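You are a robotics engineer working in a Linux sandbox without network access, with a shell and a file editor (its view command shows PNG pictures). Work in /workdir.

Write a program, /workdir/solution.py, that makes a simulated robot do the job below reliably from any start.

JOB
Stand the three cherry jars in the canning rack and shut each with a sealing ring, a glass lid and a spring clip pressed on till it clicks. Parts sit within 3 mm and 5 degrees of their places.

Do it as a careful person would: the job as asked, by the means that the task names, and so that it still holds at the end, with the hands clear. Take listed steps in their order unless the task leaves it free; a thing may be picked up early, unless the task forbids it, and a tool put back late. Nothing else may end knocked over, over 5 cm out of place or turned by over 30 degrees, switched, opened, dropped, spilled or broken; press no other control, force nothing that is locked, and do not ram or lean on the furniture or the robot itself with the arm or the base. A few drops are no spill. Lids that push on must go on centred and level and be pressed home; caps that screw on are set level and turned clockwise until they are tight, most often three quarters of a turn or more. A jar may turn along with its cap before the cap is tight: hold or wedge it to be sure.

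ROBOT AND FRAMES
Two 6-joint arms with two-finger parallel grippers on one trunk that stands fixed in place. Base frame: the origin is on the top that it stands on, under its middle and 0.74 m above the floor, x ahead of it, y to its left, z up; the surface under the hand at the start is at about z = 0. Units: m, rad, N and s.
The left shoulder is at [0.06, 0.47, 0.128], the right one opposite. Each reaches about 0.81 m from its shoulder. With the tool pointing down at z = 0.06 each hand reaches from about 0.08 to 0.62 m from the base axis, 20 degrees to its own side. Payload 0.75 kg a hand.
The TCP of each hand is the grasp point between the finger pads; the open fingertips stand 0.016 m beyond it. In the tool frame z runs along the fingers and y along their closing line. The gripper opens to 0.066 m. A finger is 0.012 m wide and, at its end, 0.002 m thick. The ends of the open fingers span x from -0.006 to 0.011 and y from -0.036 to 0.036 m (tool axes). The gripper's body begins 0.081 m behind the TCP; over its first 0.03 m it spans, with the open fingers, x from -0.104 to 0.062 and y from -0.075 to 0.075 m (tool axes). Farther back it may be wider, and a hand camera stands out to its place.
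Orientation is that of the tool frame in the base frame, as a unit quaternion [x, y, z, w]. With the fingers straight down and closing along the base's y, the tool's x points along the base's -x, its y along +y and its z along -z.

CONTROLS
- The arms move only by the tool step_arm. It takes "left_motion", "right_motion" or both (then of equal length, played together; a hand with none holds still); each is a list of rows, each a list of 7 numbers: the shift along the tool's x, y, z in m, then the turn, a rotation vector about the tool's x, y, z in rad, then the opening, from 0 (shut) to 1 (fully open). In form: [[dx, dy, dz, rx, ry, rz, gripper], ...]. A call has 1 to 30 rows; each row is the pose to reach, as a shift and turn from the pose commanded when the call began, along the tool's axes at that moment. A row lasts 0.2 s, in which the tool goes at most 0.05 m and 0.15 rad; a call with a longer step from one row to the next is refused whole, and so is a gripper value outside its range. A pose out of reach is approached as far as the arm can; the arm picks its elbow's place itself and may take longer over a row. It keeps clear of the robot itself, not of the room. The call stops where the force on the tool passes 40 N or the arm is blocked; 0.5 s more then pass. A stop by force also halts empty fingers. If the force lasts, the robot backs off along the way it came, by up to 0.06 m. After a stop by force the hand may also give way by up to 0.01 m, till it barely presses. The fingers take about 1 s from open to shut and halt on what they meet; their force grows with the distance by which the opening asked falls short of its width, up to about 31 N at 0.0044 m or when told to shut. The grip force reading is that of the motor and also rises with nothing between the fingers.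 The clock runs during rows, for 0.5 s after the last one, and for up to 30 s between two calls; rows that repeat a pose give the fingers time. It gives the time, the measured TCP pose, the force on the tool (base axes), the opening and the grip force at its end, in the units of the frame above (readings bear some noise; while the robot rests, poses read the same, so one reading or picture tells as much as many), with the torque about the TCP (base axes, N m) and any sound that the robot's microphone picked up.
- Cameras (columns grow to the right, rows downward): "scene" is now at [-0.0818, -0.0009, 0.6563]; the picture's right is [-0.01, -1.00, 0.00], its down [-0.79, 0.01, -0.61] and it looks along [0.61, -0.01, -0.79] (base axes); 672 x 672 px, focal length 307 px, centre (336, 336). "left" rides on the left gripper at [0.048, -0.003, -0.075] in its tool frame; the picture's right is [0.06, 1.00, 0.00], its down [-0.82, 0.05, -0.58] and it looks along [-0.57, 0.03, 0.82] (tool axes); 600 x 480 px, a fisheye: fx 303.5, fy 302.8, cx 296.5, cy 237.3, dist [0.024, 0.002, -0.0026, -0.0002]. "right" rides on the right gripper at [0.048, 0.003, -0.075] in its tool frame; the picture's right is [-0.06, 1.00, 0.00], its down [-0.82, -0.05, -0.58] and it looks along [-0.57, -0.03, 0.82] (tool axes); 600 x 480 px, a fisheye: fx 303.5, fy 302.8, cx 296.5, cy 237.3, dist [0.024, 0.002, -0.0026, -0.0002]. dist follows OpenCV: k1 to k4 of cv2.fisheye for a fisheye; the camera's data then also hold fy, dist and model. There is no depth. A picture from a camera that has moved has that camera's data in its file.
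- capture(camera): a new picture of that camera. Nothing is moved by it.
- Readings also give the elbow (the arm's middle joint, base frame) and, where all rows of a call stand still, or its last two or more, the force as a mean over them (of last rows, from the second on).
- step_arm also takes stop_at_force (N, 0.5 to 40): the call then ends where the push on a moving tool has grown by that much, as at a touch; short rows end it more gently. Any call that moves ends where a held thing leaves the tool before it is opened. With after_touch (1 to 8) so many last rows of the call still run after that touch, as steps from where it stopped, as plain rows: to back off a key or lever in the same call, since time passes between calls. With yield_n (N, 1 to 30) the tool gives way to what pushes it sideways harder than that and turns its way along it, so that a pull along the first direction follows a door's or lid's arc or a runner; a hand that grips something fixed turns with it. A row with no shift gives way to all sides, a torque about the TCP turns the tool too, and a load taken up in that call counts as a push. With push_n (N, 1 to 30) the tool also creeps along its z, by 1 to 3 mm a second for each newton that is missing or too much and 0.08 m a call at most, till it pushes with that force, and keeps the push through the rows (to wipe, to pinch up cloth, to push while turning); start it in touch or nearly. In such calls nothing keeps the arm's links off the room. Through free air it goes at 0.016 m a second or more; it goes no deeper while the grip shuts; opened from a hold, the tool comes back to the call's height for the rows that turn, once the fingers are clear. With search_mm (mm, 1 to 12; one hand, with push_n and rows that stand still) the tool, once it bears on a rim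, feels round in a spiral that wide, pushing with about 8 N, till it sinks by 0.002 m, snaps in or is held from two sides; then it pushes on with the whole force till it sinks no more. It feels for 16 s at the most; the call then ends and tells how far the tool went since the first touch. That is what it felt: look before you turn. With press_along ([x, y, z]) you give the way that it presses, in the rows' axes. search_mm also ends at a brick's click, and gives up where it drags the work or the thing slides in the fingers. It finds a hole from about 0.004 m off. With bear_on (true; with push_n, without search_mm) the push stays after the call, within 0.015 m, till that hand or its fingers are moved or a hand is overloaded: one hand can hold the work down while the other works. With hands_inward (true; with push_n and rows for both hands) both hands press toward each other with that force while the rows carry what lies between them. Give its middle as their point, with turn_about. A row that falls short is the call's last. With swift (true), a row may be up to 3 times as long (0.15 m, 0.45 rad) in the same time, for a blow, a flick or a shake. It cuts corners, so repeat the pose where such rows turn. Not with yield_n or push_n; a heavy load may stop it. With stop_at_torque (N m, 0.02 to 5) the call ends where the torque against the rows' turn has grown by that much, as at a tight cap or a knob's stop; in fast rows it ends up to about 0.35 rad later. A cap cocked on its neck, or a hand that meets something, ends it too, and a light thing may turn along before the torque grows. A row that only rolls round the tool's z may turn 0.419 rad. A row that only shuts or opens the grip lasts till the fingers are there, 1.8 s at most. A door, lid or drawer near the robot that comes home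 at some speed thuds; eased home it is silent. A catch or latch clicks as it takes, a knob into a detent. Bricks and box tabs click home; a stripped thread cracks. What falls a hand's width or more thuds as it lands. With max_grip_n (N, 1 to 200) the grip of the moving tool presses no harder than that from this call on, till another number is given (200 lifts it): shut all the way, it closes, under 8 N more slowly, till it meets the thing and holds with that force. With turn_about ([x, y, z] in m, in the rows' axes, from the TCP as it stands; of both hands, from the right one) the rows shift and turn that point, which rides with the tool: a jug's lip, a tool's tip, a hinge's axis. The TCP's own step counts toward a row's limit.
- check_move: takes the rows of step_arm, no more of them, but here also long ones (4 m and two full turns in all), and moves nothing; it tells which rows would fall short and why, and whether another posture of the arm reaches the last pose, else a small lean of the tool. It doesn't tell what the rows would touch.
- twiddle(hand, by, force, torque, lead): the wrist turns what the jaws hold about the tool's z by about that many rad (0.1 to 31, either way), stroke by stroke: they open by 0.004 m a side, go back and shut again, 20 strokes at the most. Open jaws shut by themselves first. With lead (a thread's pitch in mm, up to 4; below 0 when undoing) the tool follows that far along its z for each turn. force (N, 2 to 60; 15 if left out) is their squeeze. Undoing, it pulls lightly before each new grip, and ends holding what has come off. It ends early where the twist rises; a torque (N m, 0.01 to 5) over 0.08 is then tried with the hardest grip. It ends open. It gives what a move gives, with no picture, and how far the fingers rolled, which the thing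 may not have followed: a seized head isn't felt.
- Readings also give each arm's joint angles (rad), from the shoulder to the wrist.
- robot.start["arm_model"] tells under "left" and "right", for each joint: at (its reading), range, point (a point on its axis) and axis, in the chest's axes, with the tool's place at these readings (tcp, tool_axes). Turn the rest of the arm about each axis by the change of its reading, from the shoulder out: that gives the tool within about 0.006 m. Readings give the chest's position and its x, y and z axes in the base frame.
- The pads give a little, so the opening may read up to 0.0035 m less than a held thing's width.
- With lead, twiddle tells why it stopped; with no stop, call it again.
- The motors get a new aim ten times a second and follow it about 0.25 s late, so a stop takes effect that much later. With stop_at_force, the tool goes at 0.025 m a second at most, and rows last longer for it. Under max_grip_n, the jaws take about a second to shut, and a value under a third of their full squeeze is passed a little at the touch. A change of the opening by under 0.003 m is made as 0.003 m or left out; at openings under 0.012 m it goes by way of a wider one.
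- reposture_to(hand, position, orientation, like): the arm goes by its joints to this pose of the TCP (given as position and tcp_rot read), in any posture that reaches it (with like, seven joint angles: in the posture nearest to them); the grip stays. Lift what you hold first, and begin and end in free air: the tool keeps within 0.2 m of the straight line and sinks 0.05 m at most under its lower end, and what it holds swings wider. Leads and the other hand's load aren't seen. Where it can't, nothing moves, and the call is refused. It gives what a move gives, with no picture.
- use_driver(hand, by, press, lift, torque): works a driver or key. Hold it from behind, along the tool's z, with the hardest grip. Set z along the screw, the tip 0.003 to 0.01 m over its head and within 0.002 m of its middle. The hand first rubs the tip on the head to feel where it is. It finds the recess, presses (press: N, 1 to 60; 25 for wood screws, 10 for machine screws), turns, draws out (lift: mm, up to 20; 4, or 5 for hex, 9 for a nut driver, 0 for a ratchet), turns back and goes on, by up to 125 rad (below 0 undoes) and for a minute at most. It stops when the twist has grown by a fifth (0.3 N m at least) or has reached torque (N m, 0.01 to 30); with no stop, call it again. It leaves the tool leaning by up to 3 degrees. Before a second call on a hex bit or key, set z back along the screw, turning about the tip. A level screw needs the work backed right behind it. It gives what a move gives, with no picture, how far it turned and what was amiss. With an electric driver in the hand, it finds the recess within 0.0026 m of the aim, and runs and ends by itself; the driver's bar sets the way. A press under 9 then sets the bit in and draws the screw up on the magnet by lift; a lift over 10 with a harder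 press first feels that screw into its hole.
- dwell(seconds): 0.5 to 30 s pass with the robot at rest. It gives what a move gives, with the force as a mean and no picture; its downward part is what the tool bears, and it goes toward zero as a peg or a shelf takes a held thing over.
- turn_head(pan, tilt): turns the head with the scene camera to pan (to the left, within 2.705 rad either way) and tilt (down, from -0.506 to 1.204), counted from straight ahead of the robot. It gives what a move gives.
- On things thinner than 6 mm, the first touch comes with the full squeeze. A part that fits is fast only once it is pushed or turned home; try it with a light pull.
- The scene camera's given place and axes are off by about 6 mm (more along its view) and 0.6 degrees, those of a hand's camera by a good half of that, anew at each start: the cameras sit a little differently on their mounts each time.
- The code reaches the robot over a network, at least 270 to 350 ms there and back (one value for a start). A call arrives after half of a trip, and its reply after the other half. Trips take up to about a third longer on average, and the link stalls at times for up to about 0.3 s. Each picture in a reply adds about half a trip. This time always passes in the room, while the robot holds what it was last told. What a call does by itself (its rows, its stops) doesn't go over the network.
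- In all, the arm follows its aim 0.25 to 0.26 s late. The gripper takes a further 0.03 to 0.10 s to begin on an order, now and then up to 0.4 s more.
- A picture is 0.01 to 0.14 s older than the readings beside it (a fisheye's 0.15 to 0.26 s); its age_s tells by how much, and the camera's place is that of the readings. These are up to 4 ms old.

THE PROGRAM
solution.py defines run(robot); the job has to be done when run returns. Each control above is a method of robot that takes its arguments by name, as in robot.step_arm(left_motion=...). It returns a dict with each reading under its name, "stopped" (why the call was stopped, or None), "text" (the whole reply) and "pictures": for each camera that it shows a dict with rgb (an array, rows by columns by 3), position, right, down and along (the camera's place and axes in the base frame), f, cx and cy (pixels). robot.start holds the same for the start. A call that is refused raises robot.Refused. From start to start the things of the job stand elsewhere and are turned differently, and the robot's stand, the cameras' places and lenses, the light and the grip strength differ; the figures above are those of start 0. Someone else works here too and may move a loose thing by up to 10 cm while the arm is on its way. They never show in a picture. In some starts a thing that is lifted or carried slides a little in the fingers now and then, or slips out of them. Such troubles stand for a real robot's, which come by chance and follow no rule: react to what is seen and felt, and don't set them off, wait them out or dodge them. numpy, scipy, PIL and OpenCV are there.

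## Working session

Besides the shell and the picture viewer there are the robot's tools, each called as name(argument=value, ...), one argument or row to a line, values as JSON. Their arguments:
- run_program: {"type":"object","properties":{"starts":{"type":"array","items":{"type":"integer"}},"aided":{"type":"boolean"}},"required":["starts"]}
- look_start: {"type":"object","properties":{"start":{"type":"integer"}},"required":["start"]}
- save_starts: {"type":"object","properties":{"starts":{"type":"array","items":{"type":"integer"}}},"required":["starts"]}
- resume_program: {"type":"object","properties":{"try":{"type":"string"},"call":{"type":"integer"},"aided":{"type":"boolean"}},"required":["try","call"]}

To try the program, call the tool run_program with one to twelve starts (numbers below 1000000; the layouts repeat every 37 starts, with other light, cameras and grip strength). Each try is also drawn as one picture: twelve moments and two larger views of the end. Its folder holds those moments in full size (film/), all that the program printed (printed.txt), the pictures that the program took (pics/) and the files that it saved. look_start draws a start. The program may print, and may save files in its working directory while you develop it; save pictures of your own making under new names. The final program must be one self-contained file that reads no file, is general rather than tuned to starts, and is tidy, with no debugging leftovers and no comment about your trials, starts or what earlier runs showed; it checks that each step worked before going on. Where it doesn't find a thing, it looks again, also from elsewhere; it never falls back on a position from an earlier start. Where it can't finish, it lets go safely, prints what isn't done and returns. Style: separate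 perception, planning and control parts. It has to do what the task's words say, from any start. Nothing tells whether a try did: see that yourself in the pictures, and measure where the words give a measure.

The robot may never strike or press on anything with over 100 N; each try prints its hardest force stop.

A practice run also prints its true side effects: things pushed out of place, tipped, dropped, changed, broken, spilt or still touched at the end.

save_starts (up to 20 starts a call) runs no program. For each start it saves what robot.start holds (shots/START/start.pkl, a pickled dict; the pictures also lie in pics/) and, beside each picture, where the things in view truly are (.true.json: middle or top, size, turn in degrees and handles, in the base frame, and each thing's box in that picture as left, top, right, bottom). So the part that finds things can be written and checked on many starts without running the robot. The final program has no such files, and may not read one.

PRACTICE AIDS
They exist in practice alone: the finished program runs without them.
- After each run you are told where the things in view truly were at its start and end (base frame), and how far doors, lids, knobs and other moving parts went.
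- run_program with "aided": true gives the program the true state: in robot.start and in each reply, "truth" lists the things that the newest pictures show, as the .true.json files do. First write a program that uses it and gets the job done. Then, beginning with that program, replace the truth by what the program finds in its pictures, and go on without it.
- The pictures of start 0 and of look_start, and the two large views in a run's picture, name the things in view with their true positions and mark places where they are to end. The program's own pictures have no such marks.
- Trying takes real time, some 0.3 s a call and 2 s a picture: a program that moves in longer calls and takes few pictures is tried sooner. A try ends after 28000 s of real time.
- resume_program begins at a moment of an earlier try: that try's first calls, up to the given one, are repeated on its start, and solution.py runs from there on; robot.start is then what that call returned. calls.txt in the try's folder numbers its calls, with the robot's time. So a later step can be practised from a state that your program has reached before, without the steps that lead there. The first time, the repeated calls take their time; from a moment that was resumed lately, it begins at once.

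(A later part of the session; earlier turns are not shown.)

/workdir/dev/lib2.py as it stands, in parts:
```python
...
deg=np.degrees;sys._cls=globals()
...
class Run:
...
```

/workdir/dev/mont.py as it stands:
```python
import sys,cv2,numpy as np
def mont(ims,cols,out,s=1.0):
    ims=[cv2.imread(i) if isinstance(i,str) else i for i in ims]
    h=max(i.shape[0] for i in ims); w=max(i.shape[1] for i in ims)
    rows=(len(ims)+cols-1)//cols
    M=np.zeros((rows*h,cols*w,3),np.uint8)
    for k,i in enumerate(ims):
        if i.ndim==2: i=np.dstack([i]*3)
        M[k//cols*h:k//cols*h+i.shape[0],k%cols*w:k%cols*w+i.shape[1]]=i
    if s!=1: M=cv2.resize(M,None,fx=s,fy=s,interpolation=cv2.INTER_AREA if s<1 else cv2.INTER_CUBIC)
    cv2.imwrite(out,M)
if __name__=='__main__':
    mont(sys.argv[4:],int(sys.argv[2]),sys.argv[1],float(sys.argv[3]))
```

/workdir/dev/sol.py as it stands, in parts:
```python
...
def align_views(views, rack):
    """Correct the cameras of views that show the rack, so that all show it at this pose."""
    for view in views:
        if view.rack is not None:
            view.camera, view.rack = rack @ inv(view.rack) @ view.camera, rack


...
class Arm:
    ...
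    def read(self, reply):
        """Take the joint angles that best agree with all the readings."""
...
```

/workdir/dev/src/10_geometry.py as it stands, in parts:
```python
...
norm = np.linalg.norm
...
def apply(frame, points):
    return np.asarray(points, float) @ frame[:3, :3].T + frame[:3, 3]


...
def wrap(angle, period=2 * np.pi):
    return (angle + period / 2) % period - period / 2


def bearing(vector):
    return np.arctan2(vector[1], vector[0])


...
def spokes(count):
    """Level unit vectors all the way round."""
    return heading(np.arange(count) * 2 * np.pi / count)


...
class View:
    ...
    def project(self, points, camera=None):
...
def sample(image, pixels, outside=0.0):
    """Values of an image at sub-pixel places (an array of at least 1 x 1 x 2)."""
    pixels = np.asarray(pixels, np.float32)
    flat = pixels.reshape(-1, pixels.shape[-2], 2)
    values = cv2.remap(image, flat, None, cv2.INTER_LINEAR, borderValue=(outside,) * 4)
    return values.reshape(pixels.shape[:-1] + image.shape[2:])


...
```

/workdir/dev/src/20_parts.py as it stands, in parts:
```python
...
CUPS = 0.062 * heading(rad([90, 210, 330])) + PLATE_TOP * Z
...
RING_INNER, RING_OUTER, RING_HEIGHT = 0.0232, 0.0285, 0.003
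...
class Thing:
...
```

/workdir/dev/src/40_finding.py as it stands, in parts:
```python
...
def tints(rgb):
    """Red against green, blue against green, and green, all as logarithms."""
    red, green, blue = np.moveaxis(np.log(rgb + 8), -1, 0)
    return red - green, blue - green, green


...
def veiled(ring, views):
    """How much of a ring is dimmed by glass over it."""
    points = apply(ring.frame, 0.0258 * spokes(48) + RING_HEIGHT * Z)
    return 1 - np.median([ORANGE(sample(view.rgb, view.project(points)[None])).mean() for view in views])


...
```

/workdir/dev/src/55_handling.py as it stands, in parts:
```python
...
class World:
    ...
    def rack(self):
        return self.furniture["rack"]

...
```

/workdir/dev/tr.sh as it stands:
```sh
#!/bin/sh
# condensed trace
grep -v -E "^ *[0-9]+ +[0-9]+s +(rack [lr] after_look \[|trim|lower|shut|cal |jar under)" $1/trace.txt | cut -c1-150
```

View /workdir/v/a.png

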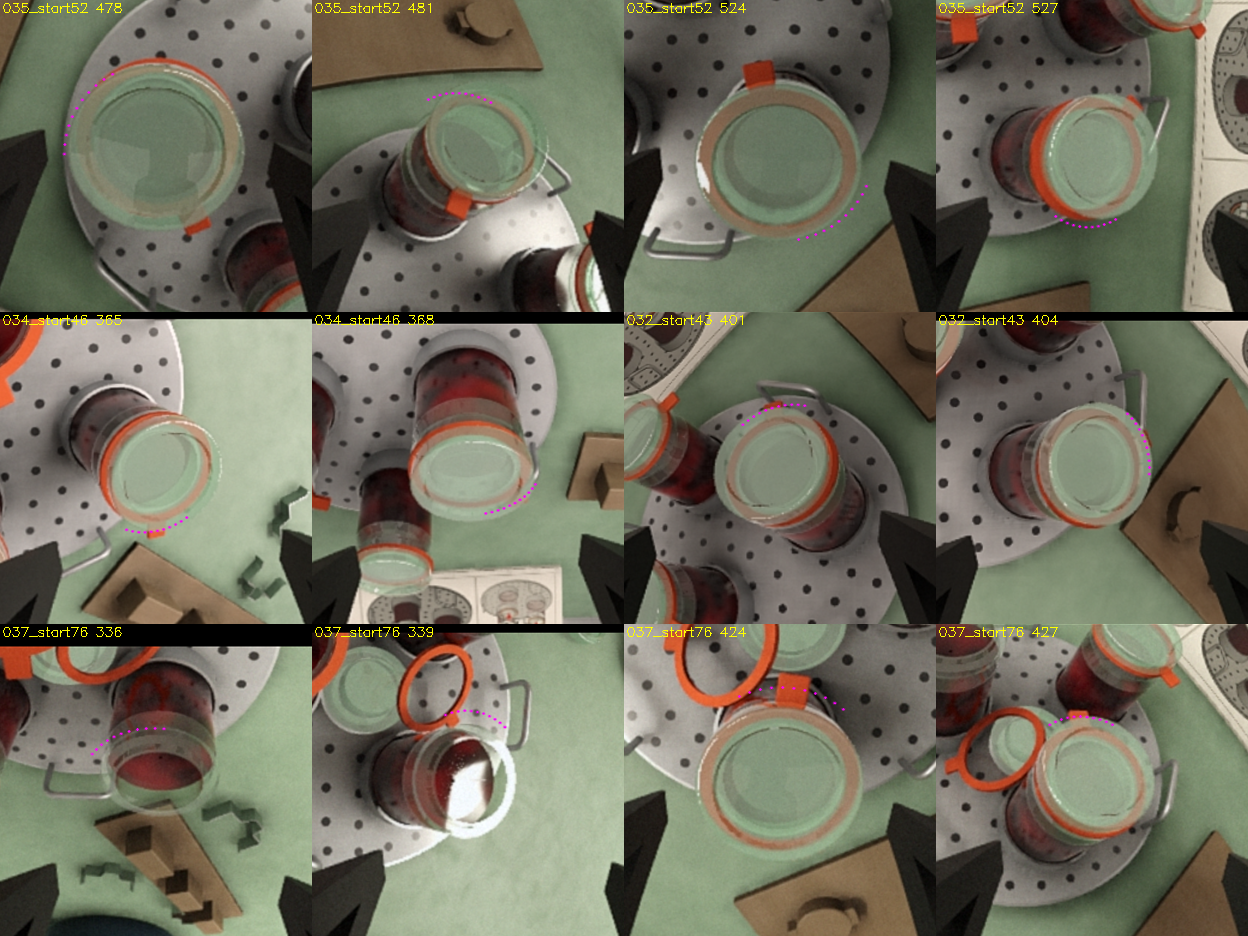

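```bash
cd /workdir/dev; cat > g2.py <<'E'
exec(open('/workdir/dev/lib2.py').read())
import multiprocessing as mp,os
cv2.setNumThreads(1)
def tab(ring,views):
    out=[]
    for view in views:
        band,mid=(tints(sample(view.rgb,view.project(apply(ring.frame,r*spokes(48)+RING_HEIGHT*Z))[None]))[0][0] for r in (0.0258,0.012))
        out+=[np.median(band),np.median(mid),np.median(band)-np.median(mid)]
    return out
def one(d):
    R=Run(d);out=[]
    ns=[n for n,v in R.views.items() if 'sits' in v['tag']]
    for a,b in zip(ns,ns[1:]):
        if b-a>4: continue
        v=R.views[b];rack=v['seen_rack'] if v.get('seen_rack') is not None else v['rack'];V=[R.view(a),R.view(b)];align_views(V,rack)
        cup=np.argmin(norm((apply(rack,CUPS)-v['target'])[:,:2],axis=1))
        if list(v['stacks'][cup])!=['jar','ring']: continue
        ring=Thing('ring',rack@v['stacks'][cup]['ring'])
        tr=[t for t in v['truth'] if t['name']=='sealing ring' and norm(np.array(t['centre'])-ring.position)<.02]
        t=tab(ring,V);yaw=deg(wrap(bearing(np.array(tr[0]['centre'])-ring.position-(rack[:3,3]-[x for w in R.views.values() for x in w['truth'] if x['name']=='canning rack' and w['n']<=b][-1]['centre']))-bearing(ring.frame[:,0]))) if tr else 0
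        print(os.path.basename(d),b,'%.2f'%((t[2]+t[5])/2),*['%.2f'%x for x in t],'veil %.2f'%veiled(ring,V),len(tr),'yaw %.0f'%yaw,flush=True)
if __name__=='__main__':
    with mp.Pool(2) as P: P.map(one,[d for a in sys.argv[1:] for d in sorted(glob.glob('/workdir/runs/%s_start*'%a)) if os.path.exists(d+'/log.pkl')],1)
E
export OMP_NUM_THREADS=1; time python3 g2.py 037 036 035 034 032 2>&1 | sort -k3 -n > /tmp/g2.txt; wc -l /tmp/g2.txt; head -14 /tmp/g2.txt; tail -3 /tmp/g2.txt; awk '$NF>35||$NF<-35' /tmp/g2.txt; sh tr.sh ../runs/035_start52 | grep -A12 "===== ring" | head -70
```

```text
137 /tmp/g2.txt
037_start76 339 -0.15 0.04 0.16 -0.11 -0.02 0.17 -0.19 veil 1.00 0 yaw 0
035_start52 481 0.05 -0.13 -0.11 -0.02 0.01 -0.11 0.12 veil 0.97 1 yaw 7
034_start39 441 0.10 -0.06 -0.17 0.11 -0.07 -0.15 0.08 veil 0.94 1 yaw -63
037_start84 547 0.13 0.01 -0.11 0.11 0.04 -0.11 0.16 veil 0.88 1 yaw -9
032_start40 367 0.14 0.07 -0.10 0.17 0.01 -0.09 0.10 veil 0.98 1 yaw 34
037_start84 590 0.15 0.04 -0.12 0.16 0.03 -0.11 0.14 veil 1.00 1 yaw -5
037_start82 445 0.21 0.16 -0.05 0.21 0.15 -0.06 0.21 veil 0.95 1 yaw -177
035_start52 527 0.22 0.07 -0.11 0.19 0.15 -0.10 0.25 veil 1.00 1 yaw 31
032_start43 404 0.24 0.18 -0.07 0.25 0.15 -0.09 0.23 veil 0.92 1 yaw 32
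032_start43 467 0.26 0.18 -0.07 0.25 0.20 -0.07 0.26 veil 0.83 1 yaw 34
037_start80 402 0.26 0.14 -0.11 0.25 0.16 -0.11 0.27 veil 0.99 1 yaw -44
032_start43 495 0.27 0.24 -0.09 0.33 0.15 -0.07 0.22 veil 0.94 1 yaw 44
034_start39 407 0.27 0.22 -0.06 0.28 0.18 -0.08 0.26 veil 0.95 1 yaw -127
034_start46 368 0.27 0.23 -0.08 0.31 0.16 -0.07 0.23 veil 0.92 1 yaw -49
035_start53 383 0.36 0.24 -0.12 0.35 0.25 -0.11 0.36 veil 1.00 1 yaw -96
037_start84 504 0.36 0.24 -0.12 0.35 0.25 -0.10 0.36 veil 1.00 1 yaw -16
035_start55 349 0.37 0.26 -0.15 0.41 0.23 -0.11 0.34 veil 0.92 1 yaw -13
034_start39 441 0.10 -0.06 -0.17 0.11 -0.07 -0.15 0.08 veil 0.94 1 yaw -63
037_start82 445 0.21 0.16 -0.05 0.21 0.15 -0.06 0.21 veil 0.95 1 yaw -177
037_start80 402 0.26 0.14 -0.11 0.25 0.16 -0.11 0.27 veil 0.99 1 yaw -44
032_start43 495 0.27 0.24 -0.09 0.33 0.15 -0.07 0.22 veil 0.94 1 yaw 44
034_start39 407 0.27 0.22 -0.06 0.28 0.18 -0.08 0.26 veil 0.95 1 yaw -127
034_start46 368 0.27 0.23 -0.08 0.31 0.16 -0.07 0.23 veil 0.92 1 yaw -49
035_start54 360 0.27 0.19 -0.10 0.29 0.16 -0.08 0.24 veil 0.96 1 yaw -53
035_start60 325 0.27 0.21 -0.11 0.32 0.21 -0.00 0.22 veil 0.97 1 yaw 36
035_start61 451 0.27 0.24 -0.04 0.27 0.21 -0.05 0.26 veil 1.00 1 yaw -71
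037_start81 372 0.28 0.20 -0.10 0.30 0.17 -0.09 0.26 veil 1.00 1 yaw 42
032_start39 372 0.29 0.22 -0.09 0.31 0.19 -0.07 0.27 veil 1.00 1 yaw -144
032_start43 341 0.29 0.23 -0.08 0.30 0.22 -0.06 0.28 veil 0.97 1 yaw 87
032_start43 432 0.29 0.25 -0.09 0.33 0.19 -0.07 0.25 veil 0.86 1 yaw 36
032_start43 464 0.29 0.24 -0.09 0.33 0.18 -0.07 0.25 veil 0.86 1 yaw 38
032_start44 418 0.29 0.22 -0.13 0.35 0.12 -0.11 0.23 veil 0.98 1 yaw 87
034_start39 404 0.29 0.21 -0.09 0.30 0.22 -0.06 0.28 veil 0.95 1 yaw -122
035_start56 322 0.29 0.22 -0.08 0.30 0.21 -0.07 0.28 veil 0.99 1 yaw -93
035_start57 396 0.29 0.18 -0.14 0.32 0.16 -0.09 0.25 veil 1.00 1 yaw 164
036_start69 536 0.29 0.16 -0.18 0.34 0.09 -0.16 0.25 veil 1.00 1 yaw -75
037_start78 433 0.29 0.23 -0.10 0.33 0.22 -0.02 0.24 veil 1.00 1 yaw 87
037_start83 462 0.29 0.18 -0.16 0.33 0.12 -0.13 0.25 veil 1.00 1 yaw 43
032_start40 307 0.30 0.20 -0.11 0.30 0.22 -0.09 0.31 veil 0.98 1 yaw 77
035_start51 386 0.30 0.23 -0.09 0.32 0.21 -0.07 0.28 veil 0.94 1 yaw -82
037_start77 374 0.30 0.20 -0.12 0.33 0.16 -0.10 0.27 veil 1.00 1 yaw 167
037_start77 457 0.30 0.21 -0.12 0.33 0.22 -0.06 0.27 veil 0.97 1 yaw 168
037_start78 387 0.30 0.21 -0.09 0.30 0.22 -0.09 0.31 veil 1.00 1 yaw 58
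037_start81 462 0.30 0.21 -0.12 0.33 0.19 -0.10 0.28 veil 0.94 1 yaw -69
037_start82 488 0.30 0.22 -0.05 0.27 0.27 -0.05 0.33 veil 0.98 1 yaw -57
034_start44 330 0.31 0.21 -0.12 0.32 0.19 -0.11 0.30 veil 1.00 1 yaw 53
034_start44 459 0.31 0.22 -0.13 0.35 0.15 -0.11 0.26 veil 1.00 1 yaw -79
034_start46 365 0.31 0.21 -0.10 0.30 0.23 -0.08 0.31 veil 0.92 1 yaw -52
034_start46 400 0.31 0.22 -0.09 0.31 0.23 -0.08 0.31 veil 1.00 1 yaw -58
034_start46 431 0.31 0.22 -0.09 0.32 0.24 -0.08 0.31 veil 0.92 1 yaw -71
034_start46 503 0.31 0.22 -0.10 0.32 0.23 -0.08 0.31 veil 0.92 1 yaw -75
035_start51 427 0.31 0.23 -0.09 0.32 0.23 -0.08 0.30 veil 0.97 1 yaw -62
035_start58 1161 0.31 0.11 -0.17 0.28 0.19 -0.16 0.35 veil 0.97 1 yaw 51
035_start59 402 0.31 0.22 -0.11 0.33 0.20 -0.09 0.30 veil 0.98 1 yaw 125
037_start79 374 0.31 0.22 -0.11 0.33 0.20 -0.09 0.29 veil 1.00 1 yaw 36
037_start79 416 0.31 0.20 -0.13 0.32 0.19 -0.10 0.29 veil 1.00 1 yaw -145
037_start82 531 0.31 0.24 -0.05 0.30 0.27 -0.06 0.33 veil 0.96 1 yaw 40
037_start85 341 0.31 0.23 -0.12 0.34 0.17 -0.11 0.28 veil 1.00 1 yaw 163
037_start85 470 0.31 0.24 -0.13 0.37 0.14 -0.12 0.26 veil 0.98 1 yaw 132
032_start40 336 0.32 0.22 -0.11 0.33 0.22 -0.09 0.31 veil 0.98 1 yaw 164
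032_start45 310 0.32 0.12 -0.16 0.29 0.18 -0.17 0.35 veil 0.94 1 yaw -145
032_start50 335 0.32 0.21 -0.08 0.29 0.26 -0.08 0.34 veil 0.94 1 yaw 37
034_start39 328 0.32 0.20 -0.09 0.30 0.26 -0.08 0.34 veil 0.97 1 yaw 99
034_start46 334 0.32 0.23 -0.10 0.33 0.24 -0.08 0.32 veil 1.00 1 yaw -65
034_start46 434 0.32 0.24 -0.08 0.31 0.24 -0.08 0.32 veil 0.91 1 yaw -61
034_start46 468 0.32 0.22 -0.09 0.31 0.24 -0.08 0.32 veil 0.87 1 yaw -64
034_start46 471 0.32 0.24 -0.08 0.32 0.24 -0.08 0.32 veil 0.78 1 yaw -54
034_start46 506 0.32 0.23 -0.08 0.31 0.24 -0.08 0.32 veil 0.90 1 yaw -38
034_start46 537 0.32 0.23 -0.09 0.32 0.24 -0.08 0.31 veil 1.00 1 yaw -71
035_start61 407 0.32 0.25 -0.07 0.32 0.27 -0.05 0.32 veil 1.00 1 yaw -157
037_start75 438 0.32 0.20 -0.12 0.32 0.21 -0.11 0.32 veil 0.99 1 yaw -57
037_start76 382 0.32 0.23 -0.07 0.30 0.28 -0.05 0.33 veil 0.95 1 yaw 93
037_start81 416 0.32 0.21 -0.10 0.30 0.21 -0.12 0.33 veil 1.00 1 yaw 54
032_start38 453 0.33 0.25 -0.09 0.34 0.25 -0.07 0.33 veil 0.97 1 yaw 62
032_start39 313 0.33 0.23 -0.09 0.32 0.25 -0.08 0.33 veil 1.00 1 yaw 172
032_start39 342 0.33 0.19 -0.16 0.36 0.16 -0.14 0.30 veil 1.00 1 yaw 95
032_start45 369 0.33 0.13 -0.18 0.32 0.16 -0.18 0.34 veil 0.98 1 yaw 87
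032_start5 810 0.33 0.22 -0.09 0.31 0.25 -0.10 0.35 veil 0.98 1 yaw -97
032_start50 308 0.33 0.21 -0.08 0.29 0.29 -0.09 0.37 veil 0.96 1 yaw 89
034_start38 406 0.33 0.24 -0.08 0.33 0.27 -0.05 0.33 veil 0.98 1 yaw -58
034_start39 366 0.33 0.19 -0.16 0.36 0.17 -0.14 0.31 veil 0.99 1 yaw 86
035_start59 519 0.33 0.22 -0.10 0.33 0.23 -0.10 0.33 veil 0.98 1 yaw -65
035_start60 412 0.33 0.24 -0.10 0.34 0.22 -0.09 0.31 veil 0.97 1 yaw 86
035_start62 361 0.33 0.21 -0.09 0.31 0.26 -0.10 0.36 veil 0.82 1 yaw -58
037_start75 482 0.33 0.19 -0.11 0.30 0.25 -0.10 0.36 veil 0.98 1 yaw -54
037_start78 317 0.33 0.26 -0.09 0.36 0.23 -0.08 0.31 veil 0.98 1 yaw -37
037_start79 463 0.33 0.21 -0.12 0.34 0.21 -0.11 0.32 veil 1.00 1 yaw -174
037_start83 502 0.33 0.20 -0.15 0.35 0.18 -0.12 0.30 veil 1.00 1 yaw -71
037_start86 454 0.33 0.20 -0.14 0.34 0.20 -0.12 0.32 veil 1.00 1 yaw 110
032_start44 344 0.34 0.19 -0.12 0.31 0.24 -0.11 0.36 veil 1.00 1 yaw 46
032_start45 341 0.34 0.16 -0.18 0.35 0.17 -0.17 0.34 veil 0.97 1 yaw -171
034_start38 338 0.34 0.28 -0.09 0.37 0.25 -0.07 0.32 veil 0.93 1 yaw -36
034_start44 364 0.34 0.23 -0.13 0.36 0.21 -0.11 0.32 veil 0.96 1 yaw 49
035_start51 342 0.34 0.25 -0.09 0.34 0.26 -0.09 0.34 veil 0.97 1 yaw -154
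035_start53 423 0.34 0.24 -0.12 0.36 0.24 -0.09 0.33 veil 1.00 1 yaw 143
035_start59 479 0.34 0.24 -0.11 0.35 0.23 -0.09 0.33 veil 1.00 1 yaw -56
032_start38 390 0.35 0.25 -0.07 0.32 0.30 -0.07 0.37 veil 0.83 1 yaw -73
032_start38 393 0.35 0.30 -0.07 0.37 0.25 -0.09 0.33 veil 0.84 1 yaw -82
034_start38 370 0.35 0.26 -0.07 0.33 0.29 -0.07 0.37 veil 0.95 1 yaw -74
035_start57 437 0.35 0.21 -0.14 0.35 0.22 -0.12 0.35 veil 1.00 1 yaw 155
036_start74 421 0.35 0.27 -0.06 0.34 0.33 -0.04 0.36 veil 0.98 1 yaw -49
037_start83 421 0.35 0.21 -0.15 0.37 0.20 -0.13 0.34 veil 0.99 1 yaw -69
037_start84 461 0.35 0.23 -0.12 0.34 0.24 -0.11 0.35 veil 1.00 1 yaw -48
032_start38 422 0.36 0.23 -0.12 0.35 0.27 -0.10 0.37 veil 0.97 1 yaw -67
035_start53 383 0.36 0.24 -0.12 0.35 0.25 -0.11 0.36 veil 1.00 1 yaw -96
 196  470s ===== ring cup 2
 203  489s inspect ring l 2 0.79 at [259. -91.  22.] tilt 0 err [ 0.8  0.7 -0.1] T(tilt 0 z [20. 23.])
 203  489s move left g3 final cost 0.54 lean 22/22
 213  512s picked w 9.1 hold [ 0.4  0.  -0.3]
 213  512s    carry len 716 z [ 40  41  28  27  28  77 117]
 216  523s    rack l after_look none
 216  523s    held 0.75 shift [-0.1  0.3 -0.1] rot [-0.7 -2.4 -0.5] at [394. 154. 115.] tilt 2 err [-0.6  0.7  0.3] T(tilt 2 z [113. 118.])
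 232  550s SEATED ring 0.80 off [ 0.7 -0.6  0.3] at [394. 155.  94.] tilt 0 err [-0.6  0.4 -0. ] T(tilt 0 z [92. 95.])
 232  550s ===== ring cup 0
 239  568s inspect ring r 2 0.80 at [ 268. -272.   23.] tilt 1 err [ 5.5 -0.3  0.8] T(tilt 0 z [20. 23.])
 239  568s move right g6 final cost 0.43 lean 32/31
 247  584s picked w 9.1 hold [ 0.1  0.  -0.7]
 247  584s    carry len 570 z [ 45  49  33  33  43  83 117]
 250  593s    held 0.79 shift [-0.1 -0.1 -0.2] rot [ 0.9 -1.1  1.3] at [284. 136. 116.] tilt 2 err [-0.7  0.3 -0.7] T(tilt 2 z [114. 120.])
 263  615s SEATED ring 0.77 off [-0.1 -0.2 -0.3] at [284. 137.  93.] tilt 1 err [ 0.2 -0.3 -1.1] T(tilt 0 z [92. 95.])
 263  615s ===== ring cup 1
 269  627s inspect ring r 2 0.80 at [ 264. -182.   23.] tilt 1 err [ 4.5 -1.   0.6] T(tilt 0 z [20. 23.])
 269  627s move right g2 final cost 0.34 lean 13/12
 279  647s picked w 9.1 hold [-0.1  0.  -1.2]
 279  647s    carry len 246 z [ 43  54  63  86 108 119 117]
 282  656s    rack r after_look none
 282  656s    held 0.81 shift [-0.4  0.2 -2.4] rot [-0.7 -1.6 -0.6] at [347.  52. 118.] tilt 2 err [1.5 0.7 1. ] T(tilt 1 z [115. 119.])
 295  678s SEATED ring 0.78 off [-0.5  0.4  0.5] at [350.  55.  94.] tilt 1 err [0.3 0.7 0. ] T(tilt 0 z [92. 95.])
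 295  678s ===== lid cup 2
 301  689s inspect lid r 2 0.65 at [ 435. -370.   11.] tilt 1 err [7.3 1.1 1.4] T(tilt 0 z [ 0. 19.])
 301  689s move right g9 final cost 0.63 lean 46/46
 310  709s picked w 54.7 hold [-0.2  0.   0.3]
 310  709s    carry len 567 z [ 23  23  27  55  92 102 111]
real	0m12.001s
user	0m20.363s
sys	0m1.809s
```

```bash
cd /workdir/dev; sh tr.sh ../runs/035_start52 | awk '$1>=400 && $1<=540' | cut -c1-140; sh tr.sh ../runs/037_start84 | awk '$1>=520 && $1<=600' | cut -c1-140
```

```text
 402  917s picked w 55.0 hold [0.3 0.  0.1]
 402  917s    carry len 353 z [ 17  29  30  40  67 116 111]
 408  931s    held 0.39 shift [-1.8 -0.2 -4.5] rot [-1.2 -2.9  0.7] at [350.  60. 122.] tilt 3 err [2.  0.1 0. ] T(tilt 5 z [110. 135.])
 414  946s    carry len 4 z [107 107 107 107 107 107 111]
 420  959s    held 0.43 shift [ 0.5  0.6 -1. ] rot [-0.9  0.7  3.1] at [350.  58. 122.] tilt 2 err [0.6 0.4 0.7] T(tilt 3 z [109. 132.])
 425  975s    carry len 6 z [106 106 106 106 106 106 112]
 431  987s    held 0.45 shift [0.  0.1 0.1] rot [-0.2  0.3  2.2] at [349.  59. 119.] tilt 1 err [0.3 0.2 1.1] T(tilt 1 z [108. 128.])
 436 1003s TROUBLE it does not go down on to its seat ['advance', 'seat']
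 436 1003s    carry len 255 z [109 122 112 100  81  38  25]
 439 1010s    held 0.54 shift [ 0.  -0.  -0.1] rot [-0.3 -0.  -0.5] at [141.  42.  39.] tilt 1 err [ 1.3 -3.1  0. ] T(tilt 0 z [30. 49.])
 444 1022s ===== lid cup 1
 451 1040s inspect lid l 2 0.52 at [142.  44.  -3.] tilt 12 err [  2.   -0.  -12.6] T(tilt 0 z [ 0. 19.])
 451 1040s move left g2 final cost 0.32 lean 1/12
 462 1063s picked w 55.9 hold [0.4 0.  1.1]
 462 1063s    carry len 286 z [  9  28  44  66  94 116 111]
 469 1083s    held 0.34 shift [-5.2 -0.2 -4.7] rot [-0.3 -3.2 -0.2] at [355.  62. 125.] tilt 3 err [ 3.9  2.4 -7.6] T(tilt 12 z [116. 151.])
 481 1110s SEATED lid 0.29 off [-0.6  0.1  0.2] at [350.  60.  95.] tilt 0 err [ 6.5  2.2 -7.6] T(tilt 10 z [ 87. 119.])
 493 1138s    press 8 tip [351.5  57.6 111.6] [-0.3, 2.4, 4.3]
 494 1140s PRESSED lid 6.8
 494 1140s ===== lid cup 1
 500 1152s inspect lid l 2 0.97 at [350.  60.  98.] tilt 0 err [ 5.4  2.5 -4.6] T(tilt 10 z [ 87. 119.])
 500 1152s move left g0 final cost 0.00 lean 0/0
 508 1170s picked w 55.2 hold [0.1 0.  0.9]
 508 1170s    carry len 1 z [110 110 110 110 110 110 110]
 514 1179s    held 0.31 shift [-3.6 -0.1 -3.9] rot [-0.3 -7.2 -0.3] at [346.  58. 125.] tilt 7 err [ 1.9  0.5 -1.2] T(tilt 9 z [110. 142.])
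 527 1203s SEATED lid 0.37 off [0.5 0.4 0.3] at [350.  59.  95.] tilt 0 err [ 1.1  1.2 -1.9] T(tilt 4 z [ 85. 109.])
 536 1222s    press 8 tip [350.   60.  106.3] [1.0, -0.4, 4.8]
 537 1225s PRESSED lid 1.1
 537 1225s ===== clip cup 1
 528 1272s picked w 54.5 hold [ 1.   0.  -0.6]
 528 1272s    carry len 337 z [ 20  46  71  95 108 119 111]
 528 1272s    will drop at row 13 of 14
 529 1280s !! step_arm None injected: the held thing left the tool
 531 1282s TROUBLE the right arm was stopped: injected: the held thing left the tool ['play', '_send']
 533 1286s TROUBLE it has fallen ['let_go', 'release']
 533 1286s ===== lid cup 0
 533 1286s SEARCH lid [ 249.9 -122.7  108.9]
 542 1300s inspect lid r 3 0.50 at [ 252. -120.   95.] tilt 0 err [ 0.7  0.1 -5.7] T(tilt 12 z [ 86. 117.])
 542 1300s FOUND at [ 252. -120.   95.] tilt 0 err [ 0.7  0.1 -5.7] T(tilt 12 z [ 86. 117.])
 547 1320s SEATED lid 0.30 off [-0.5 -0.1 -0.3] at [ 252. -120.   95.] tilt 0 err [ 0.8 -0.2 -5.9] T(tilt 12 z [ 86. 117.])
 556 1343s    press 8 tip [ 253.1 -120.   107.4] [1.2, 2.2, 3.6]
 557 1345s PRESSED lid 3.4 False
 557 1345s TROUBLE it does not lie flat ['recover', 'accept']
 557 1345s ===== lid cup 0
 563 1357s inspect lid r 2 0.50 at [ 252. -120.   98.] tilt 0 err [-0.1 -1.1  0.1] T(tilt 4 z [ 86. 109.])
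 563 1357s move right g0 final cost 0.00 lean 0/0
 571 1376s picked w 55.1 hold [1.2 0.  0.3]
 571 1376s    carry len 2 z [110 110 110 110 110 110 110]
 578 1391s    held 0.41 shift [-1.  -0.2 -0.8] rot [0.6 3.5 0.3] at [ 254. -120.  119.] tilt 4 err [-0.4 -1.   0.1] T(tilt 5 z [107. 131.])
 590 1418s SEATED lid 0.34 off [-0.2 -0.3  0.8] at [ 252. -120.   95.] tilt 0 err [-0.1 -1.1 -1.8] T(tilt 4 z [ 86. 109.])
 599 1437s    press 8 tip [ 253.  -119.2  106.8] [-1.9, -2.3, 5.4]
 600 1439s PRESSED lid 1.7 False
 600 1439s ===== clip cup 1
```

```bash
cd /workdir/runs; cat 03[2-7]_start*/trace.txt | grep "PRESSED lid" | awk '{print $5}' | sort -n | tr '\n' ' '; echo; cat 03[2-7]_start*/trace.txt | grep "PRESSED clip" | awk '{print $5 $6}' | sort -n | tr '\n' ' '; echo; cat 03[2-7]_start*/trace.txt | grep TROUBLE | cut -c12-90 | sed 's/[0-9.]\+/N/g' | sort | uniq -c | sort -rn | head -30
```

```text
-4.2 -1.1 -1.1 -1.0 -1.0 -1.0 -0.8 -0.7 -0.7 -0.7 -0.7 -0.7 -0.6 -0.5 -0.5 -0.5 -0.5 -0.5 -0.4 -0.4 -0.4 -0.4 -0.4 -0.3 -0.3 -0.3 -0.3 -0.3 -0.3 -0.2 -0.2 -0.2 -0.2 -0.2 -0.2 -0.2 -0.2 -0.1 0.0 0.0 0.0 0.0 0.1 0.1 0.1 0.1 0.1 0.2 0.2 0.2 0.2 0.2 0.2 0.2 0.3 0.4 0.4 0.4 0.5 0.6 0.6 0.7 0.7 0.8 0.8 0.9 0.9 1.1 1.1 1.1 1.4 1.7 1.7 3.4 6.8 
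-2.6 -2.2 -2.2 -2.0 -2.0True -2.0True -1.9True -1.9True -1.8 -1.8True -1.7 -1.7True -1.6 -1.6 -1.6 -1.6True -1.6True -1.6True -1.5 -1.5 -1.5True -1.4True -1.4True -1.4True -1.4True -1.4True -1.3True -1.3True -1.3True -1.2True -1.1 -1.1 -1.1True -1.0 -1.0 -1.0True -0.9 -0.9True -0.9True -0.8 -0.8True -0.8True -0.8True -0.7 -0.7 -0.6 -0.6 -0.6 -0.6 -0.6True -0.6True -0.6True -0.5 -0.5 -0.5 -0.4 -0.4 -0.4 -0.4True -0.3 -0.3True -0.1 -0.1True -0.0 0.0True 0.1True 0.3 0.3True 0.5 0.7 
     52 TROUBLE there is no free way for the arm ['go', 'route']
     50 TROUBLE the right arm was stopped: injected: the held thing left the tool ['pla
     34 TROUBLE the left arm was stopped: injected: the held thing left the tool ['play
     30 TROUBLE it has fallen ['let_go', 'release']
     23 TROUBLE there is no way to get it to its seat ['advance', 'prepare']
     18 TROUBLE no jar is to be found ['choose', 'search']
     18 TROUBLE no clip is to be found ['choose', 'search']
     14 TROUBLE no clip is to be found ['recover', 'search']
     14 TROUBLE it does not sit as it should ['seat', 'accept']
     13 TROUBLE the left arm was stopped: stopped in row N (left hand): the force on t
     13 TROUBLE it has moved ['pick', 'confirm']
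     12 TROUBLE it was not where it had been seen ['advance', 'prepare']
     10 TROUBLE there is no way to get it to its seat ['fit_part', 'prepare']
      8 TROUBLE the left arm was stopped: stopped in row N (left hand): the held thing 
      7 TROUBLE the fingers did not close on it as they should ['advance', 'pick']
      7 TROUBLE no clip is to be found ['prepare', 'search']
      7 TROUBLE it was not where it had been seen ['fit_part', 'prepare']
      7 TROUBLE it is not where it was seen ['advance', 'prepare']
      6 TROUBLE the fingers don't get down round it ['fit_part', 'pick']
      6 TROUBLE it does not go down on to its seat ['fit_part', 'seat']
      6 TROUBLE it does not go down on to its seat ['advance', 'seat']
      5 TROUBLE the left arm can't get to where it is needed ['inspect', 'go']
      5 TROUBLE the fingers did not close on it as they should ['fit_part', 'pick']
      3 TROUBLE the right arm was stopped: stopped in row N (right hand): the held thin
      3 TROUBLE the right arm was stopped: stopped in row N (right hand): the arm was b
      3 TROUBLE the left arm was stopped: stopped in row N (left hand): the held thing
      3 TROUBLE the left arm was stopped: stopped in row N (left hand): the force on th
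      2 TROUBLE the right arm was stopped: stopped in row N (right hand): the force on 
      2 TROUBLE the right arm was stopped: stopped in row N (right hand): the arm was 
      1 TROUBLE the right arm was stopped: stopped in row N (right hand): the held thi
```

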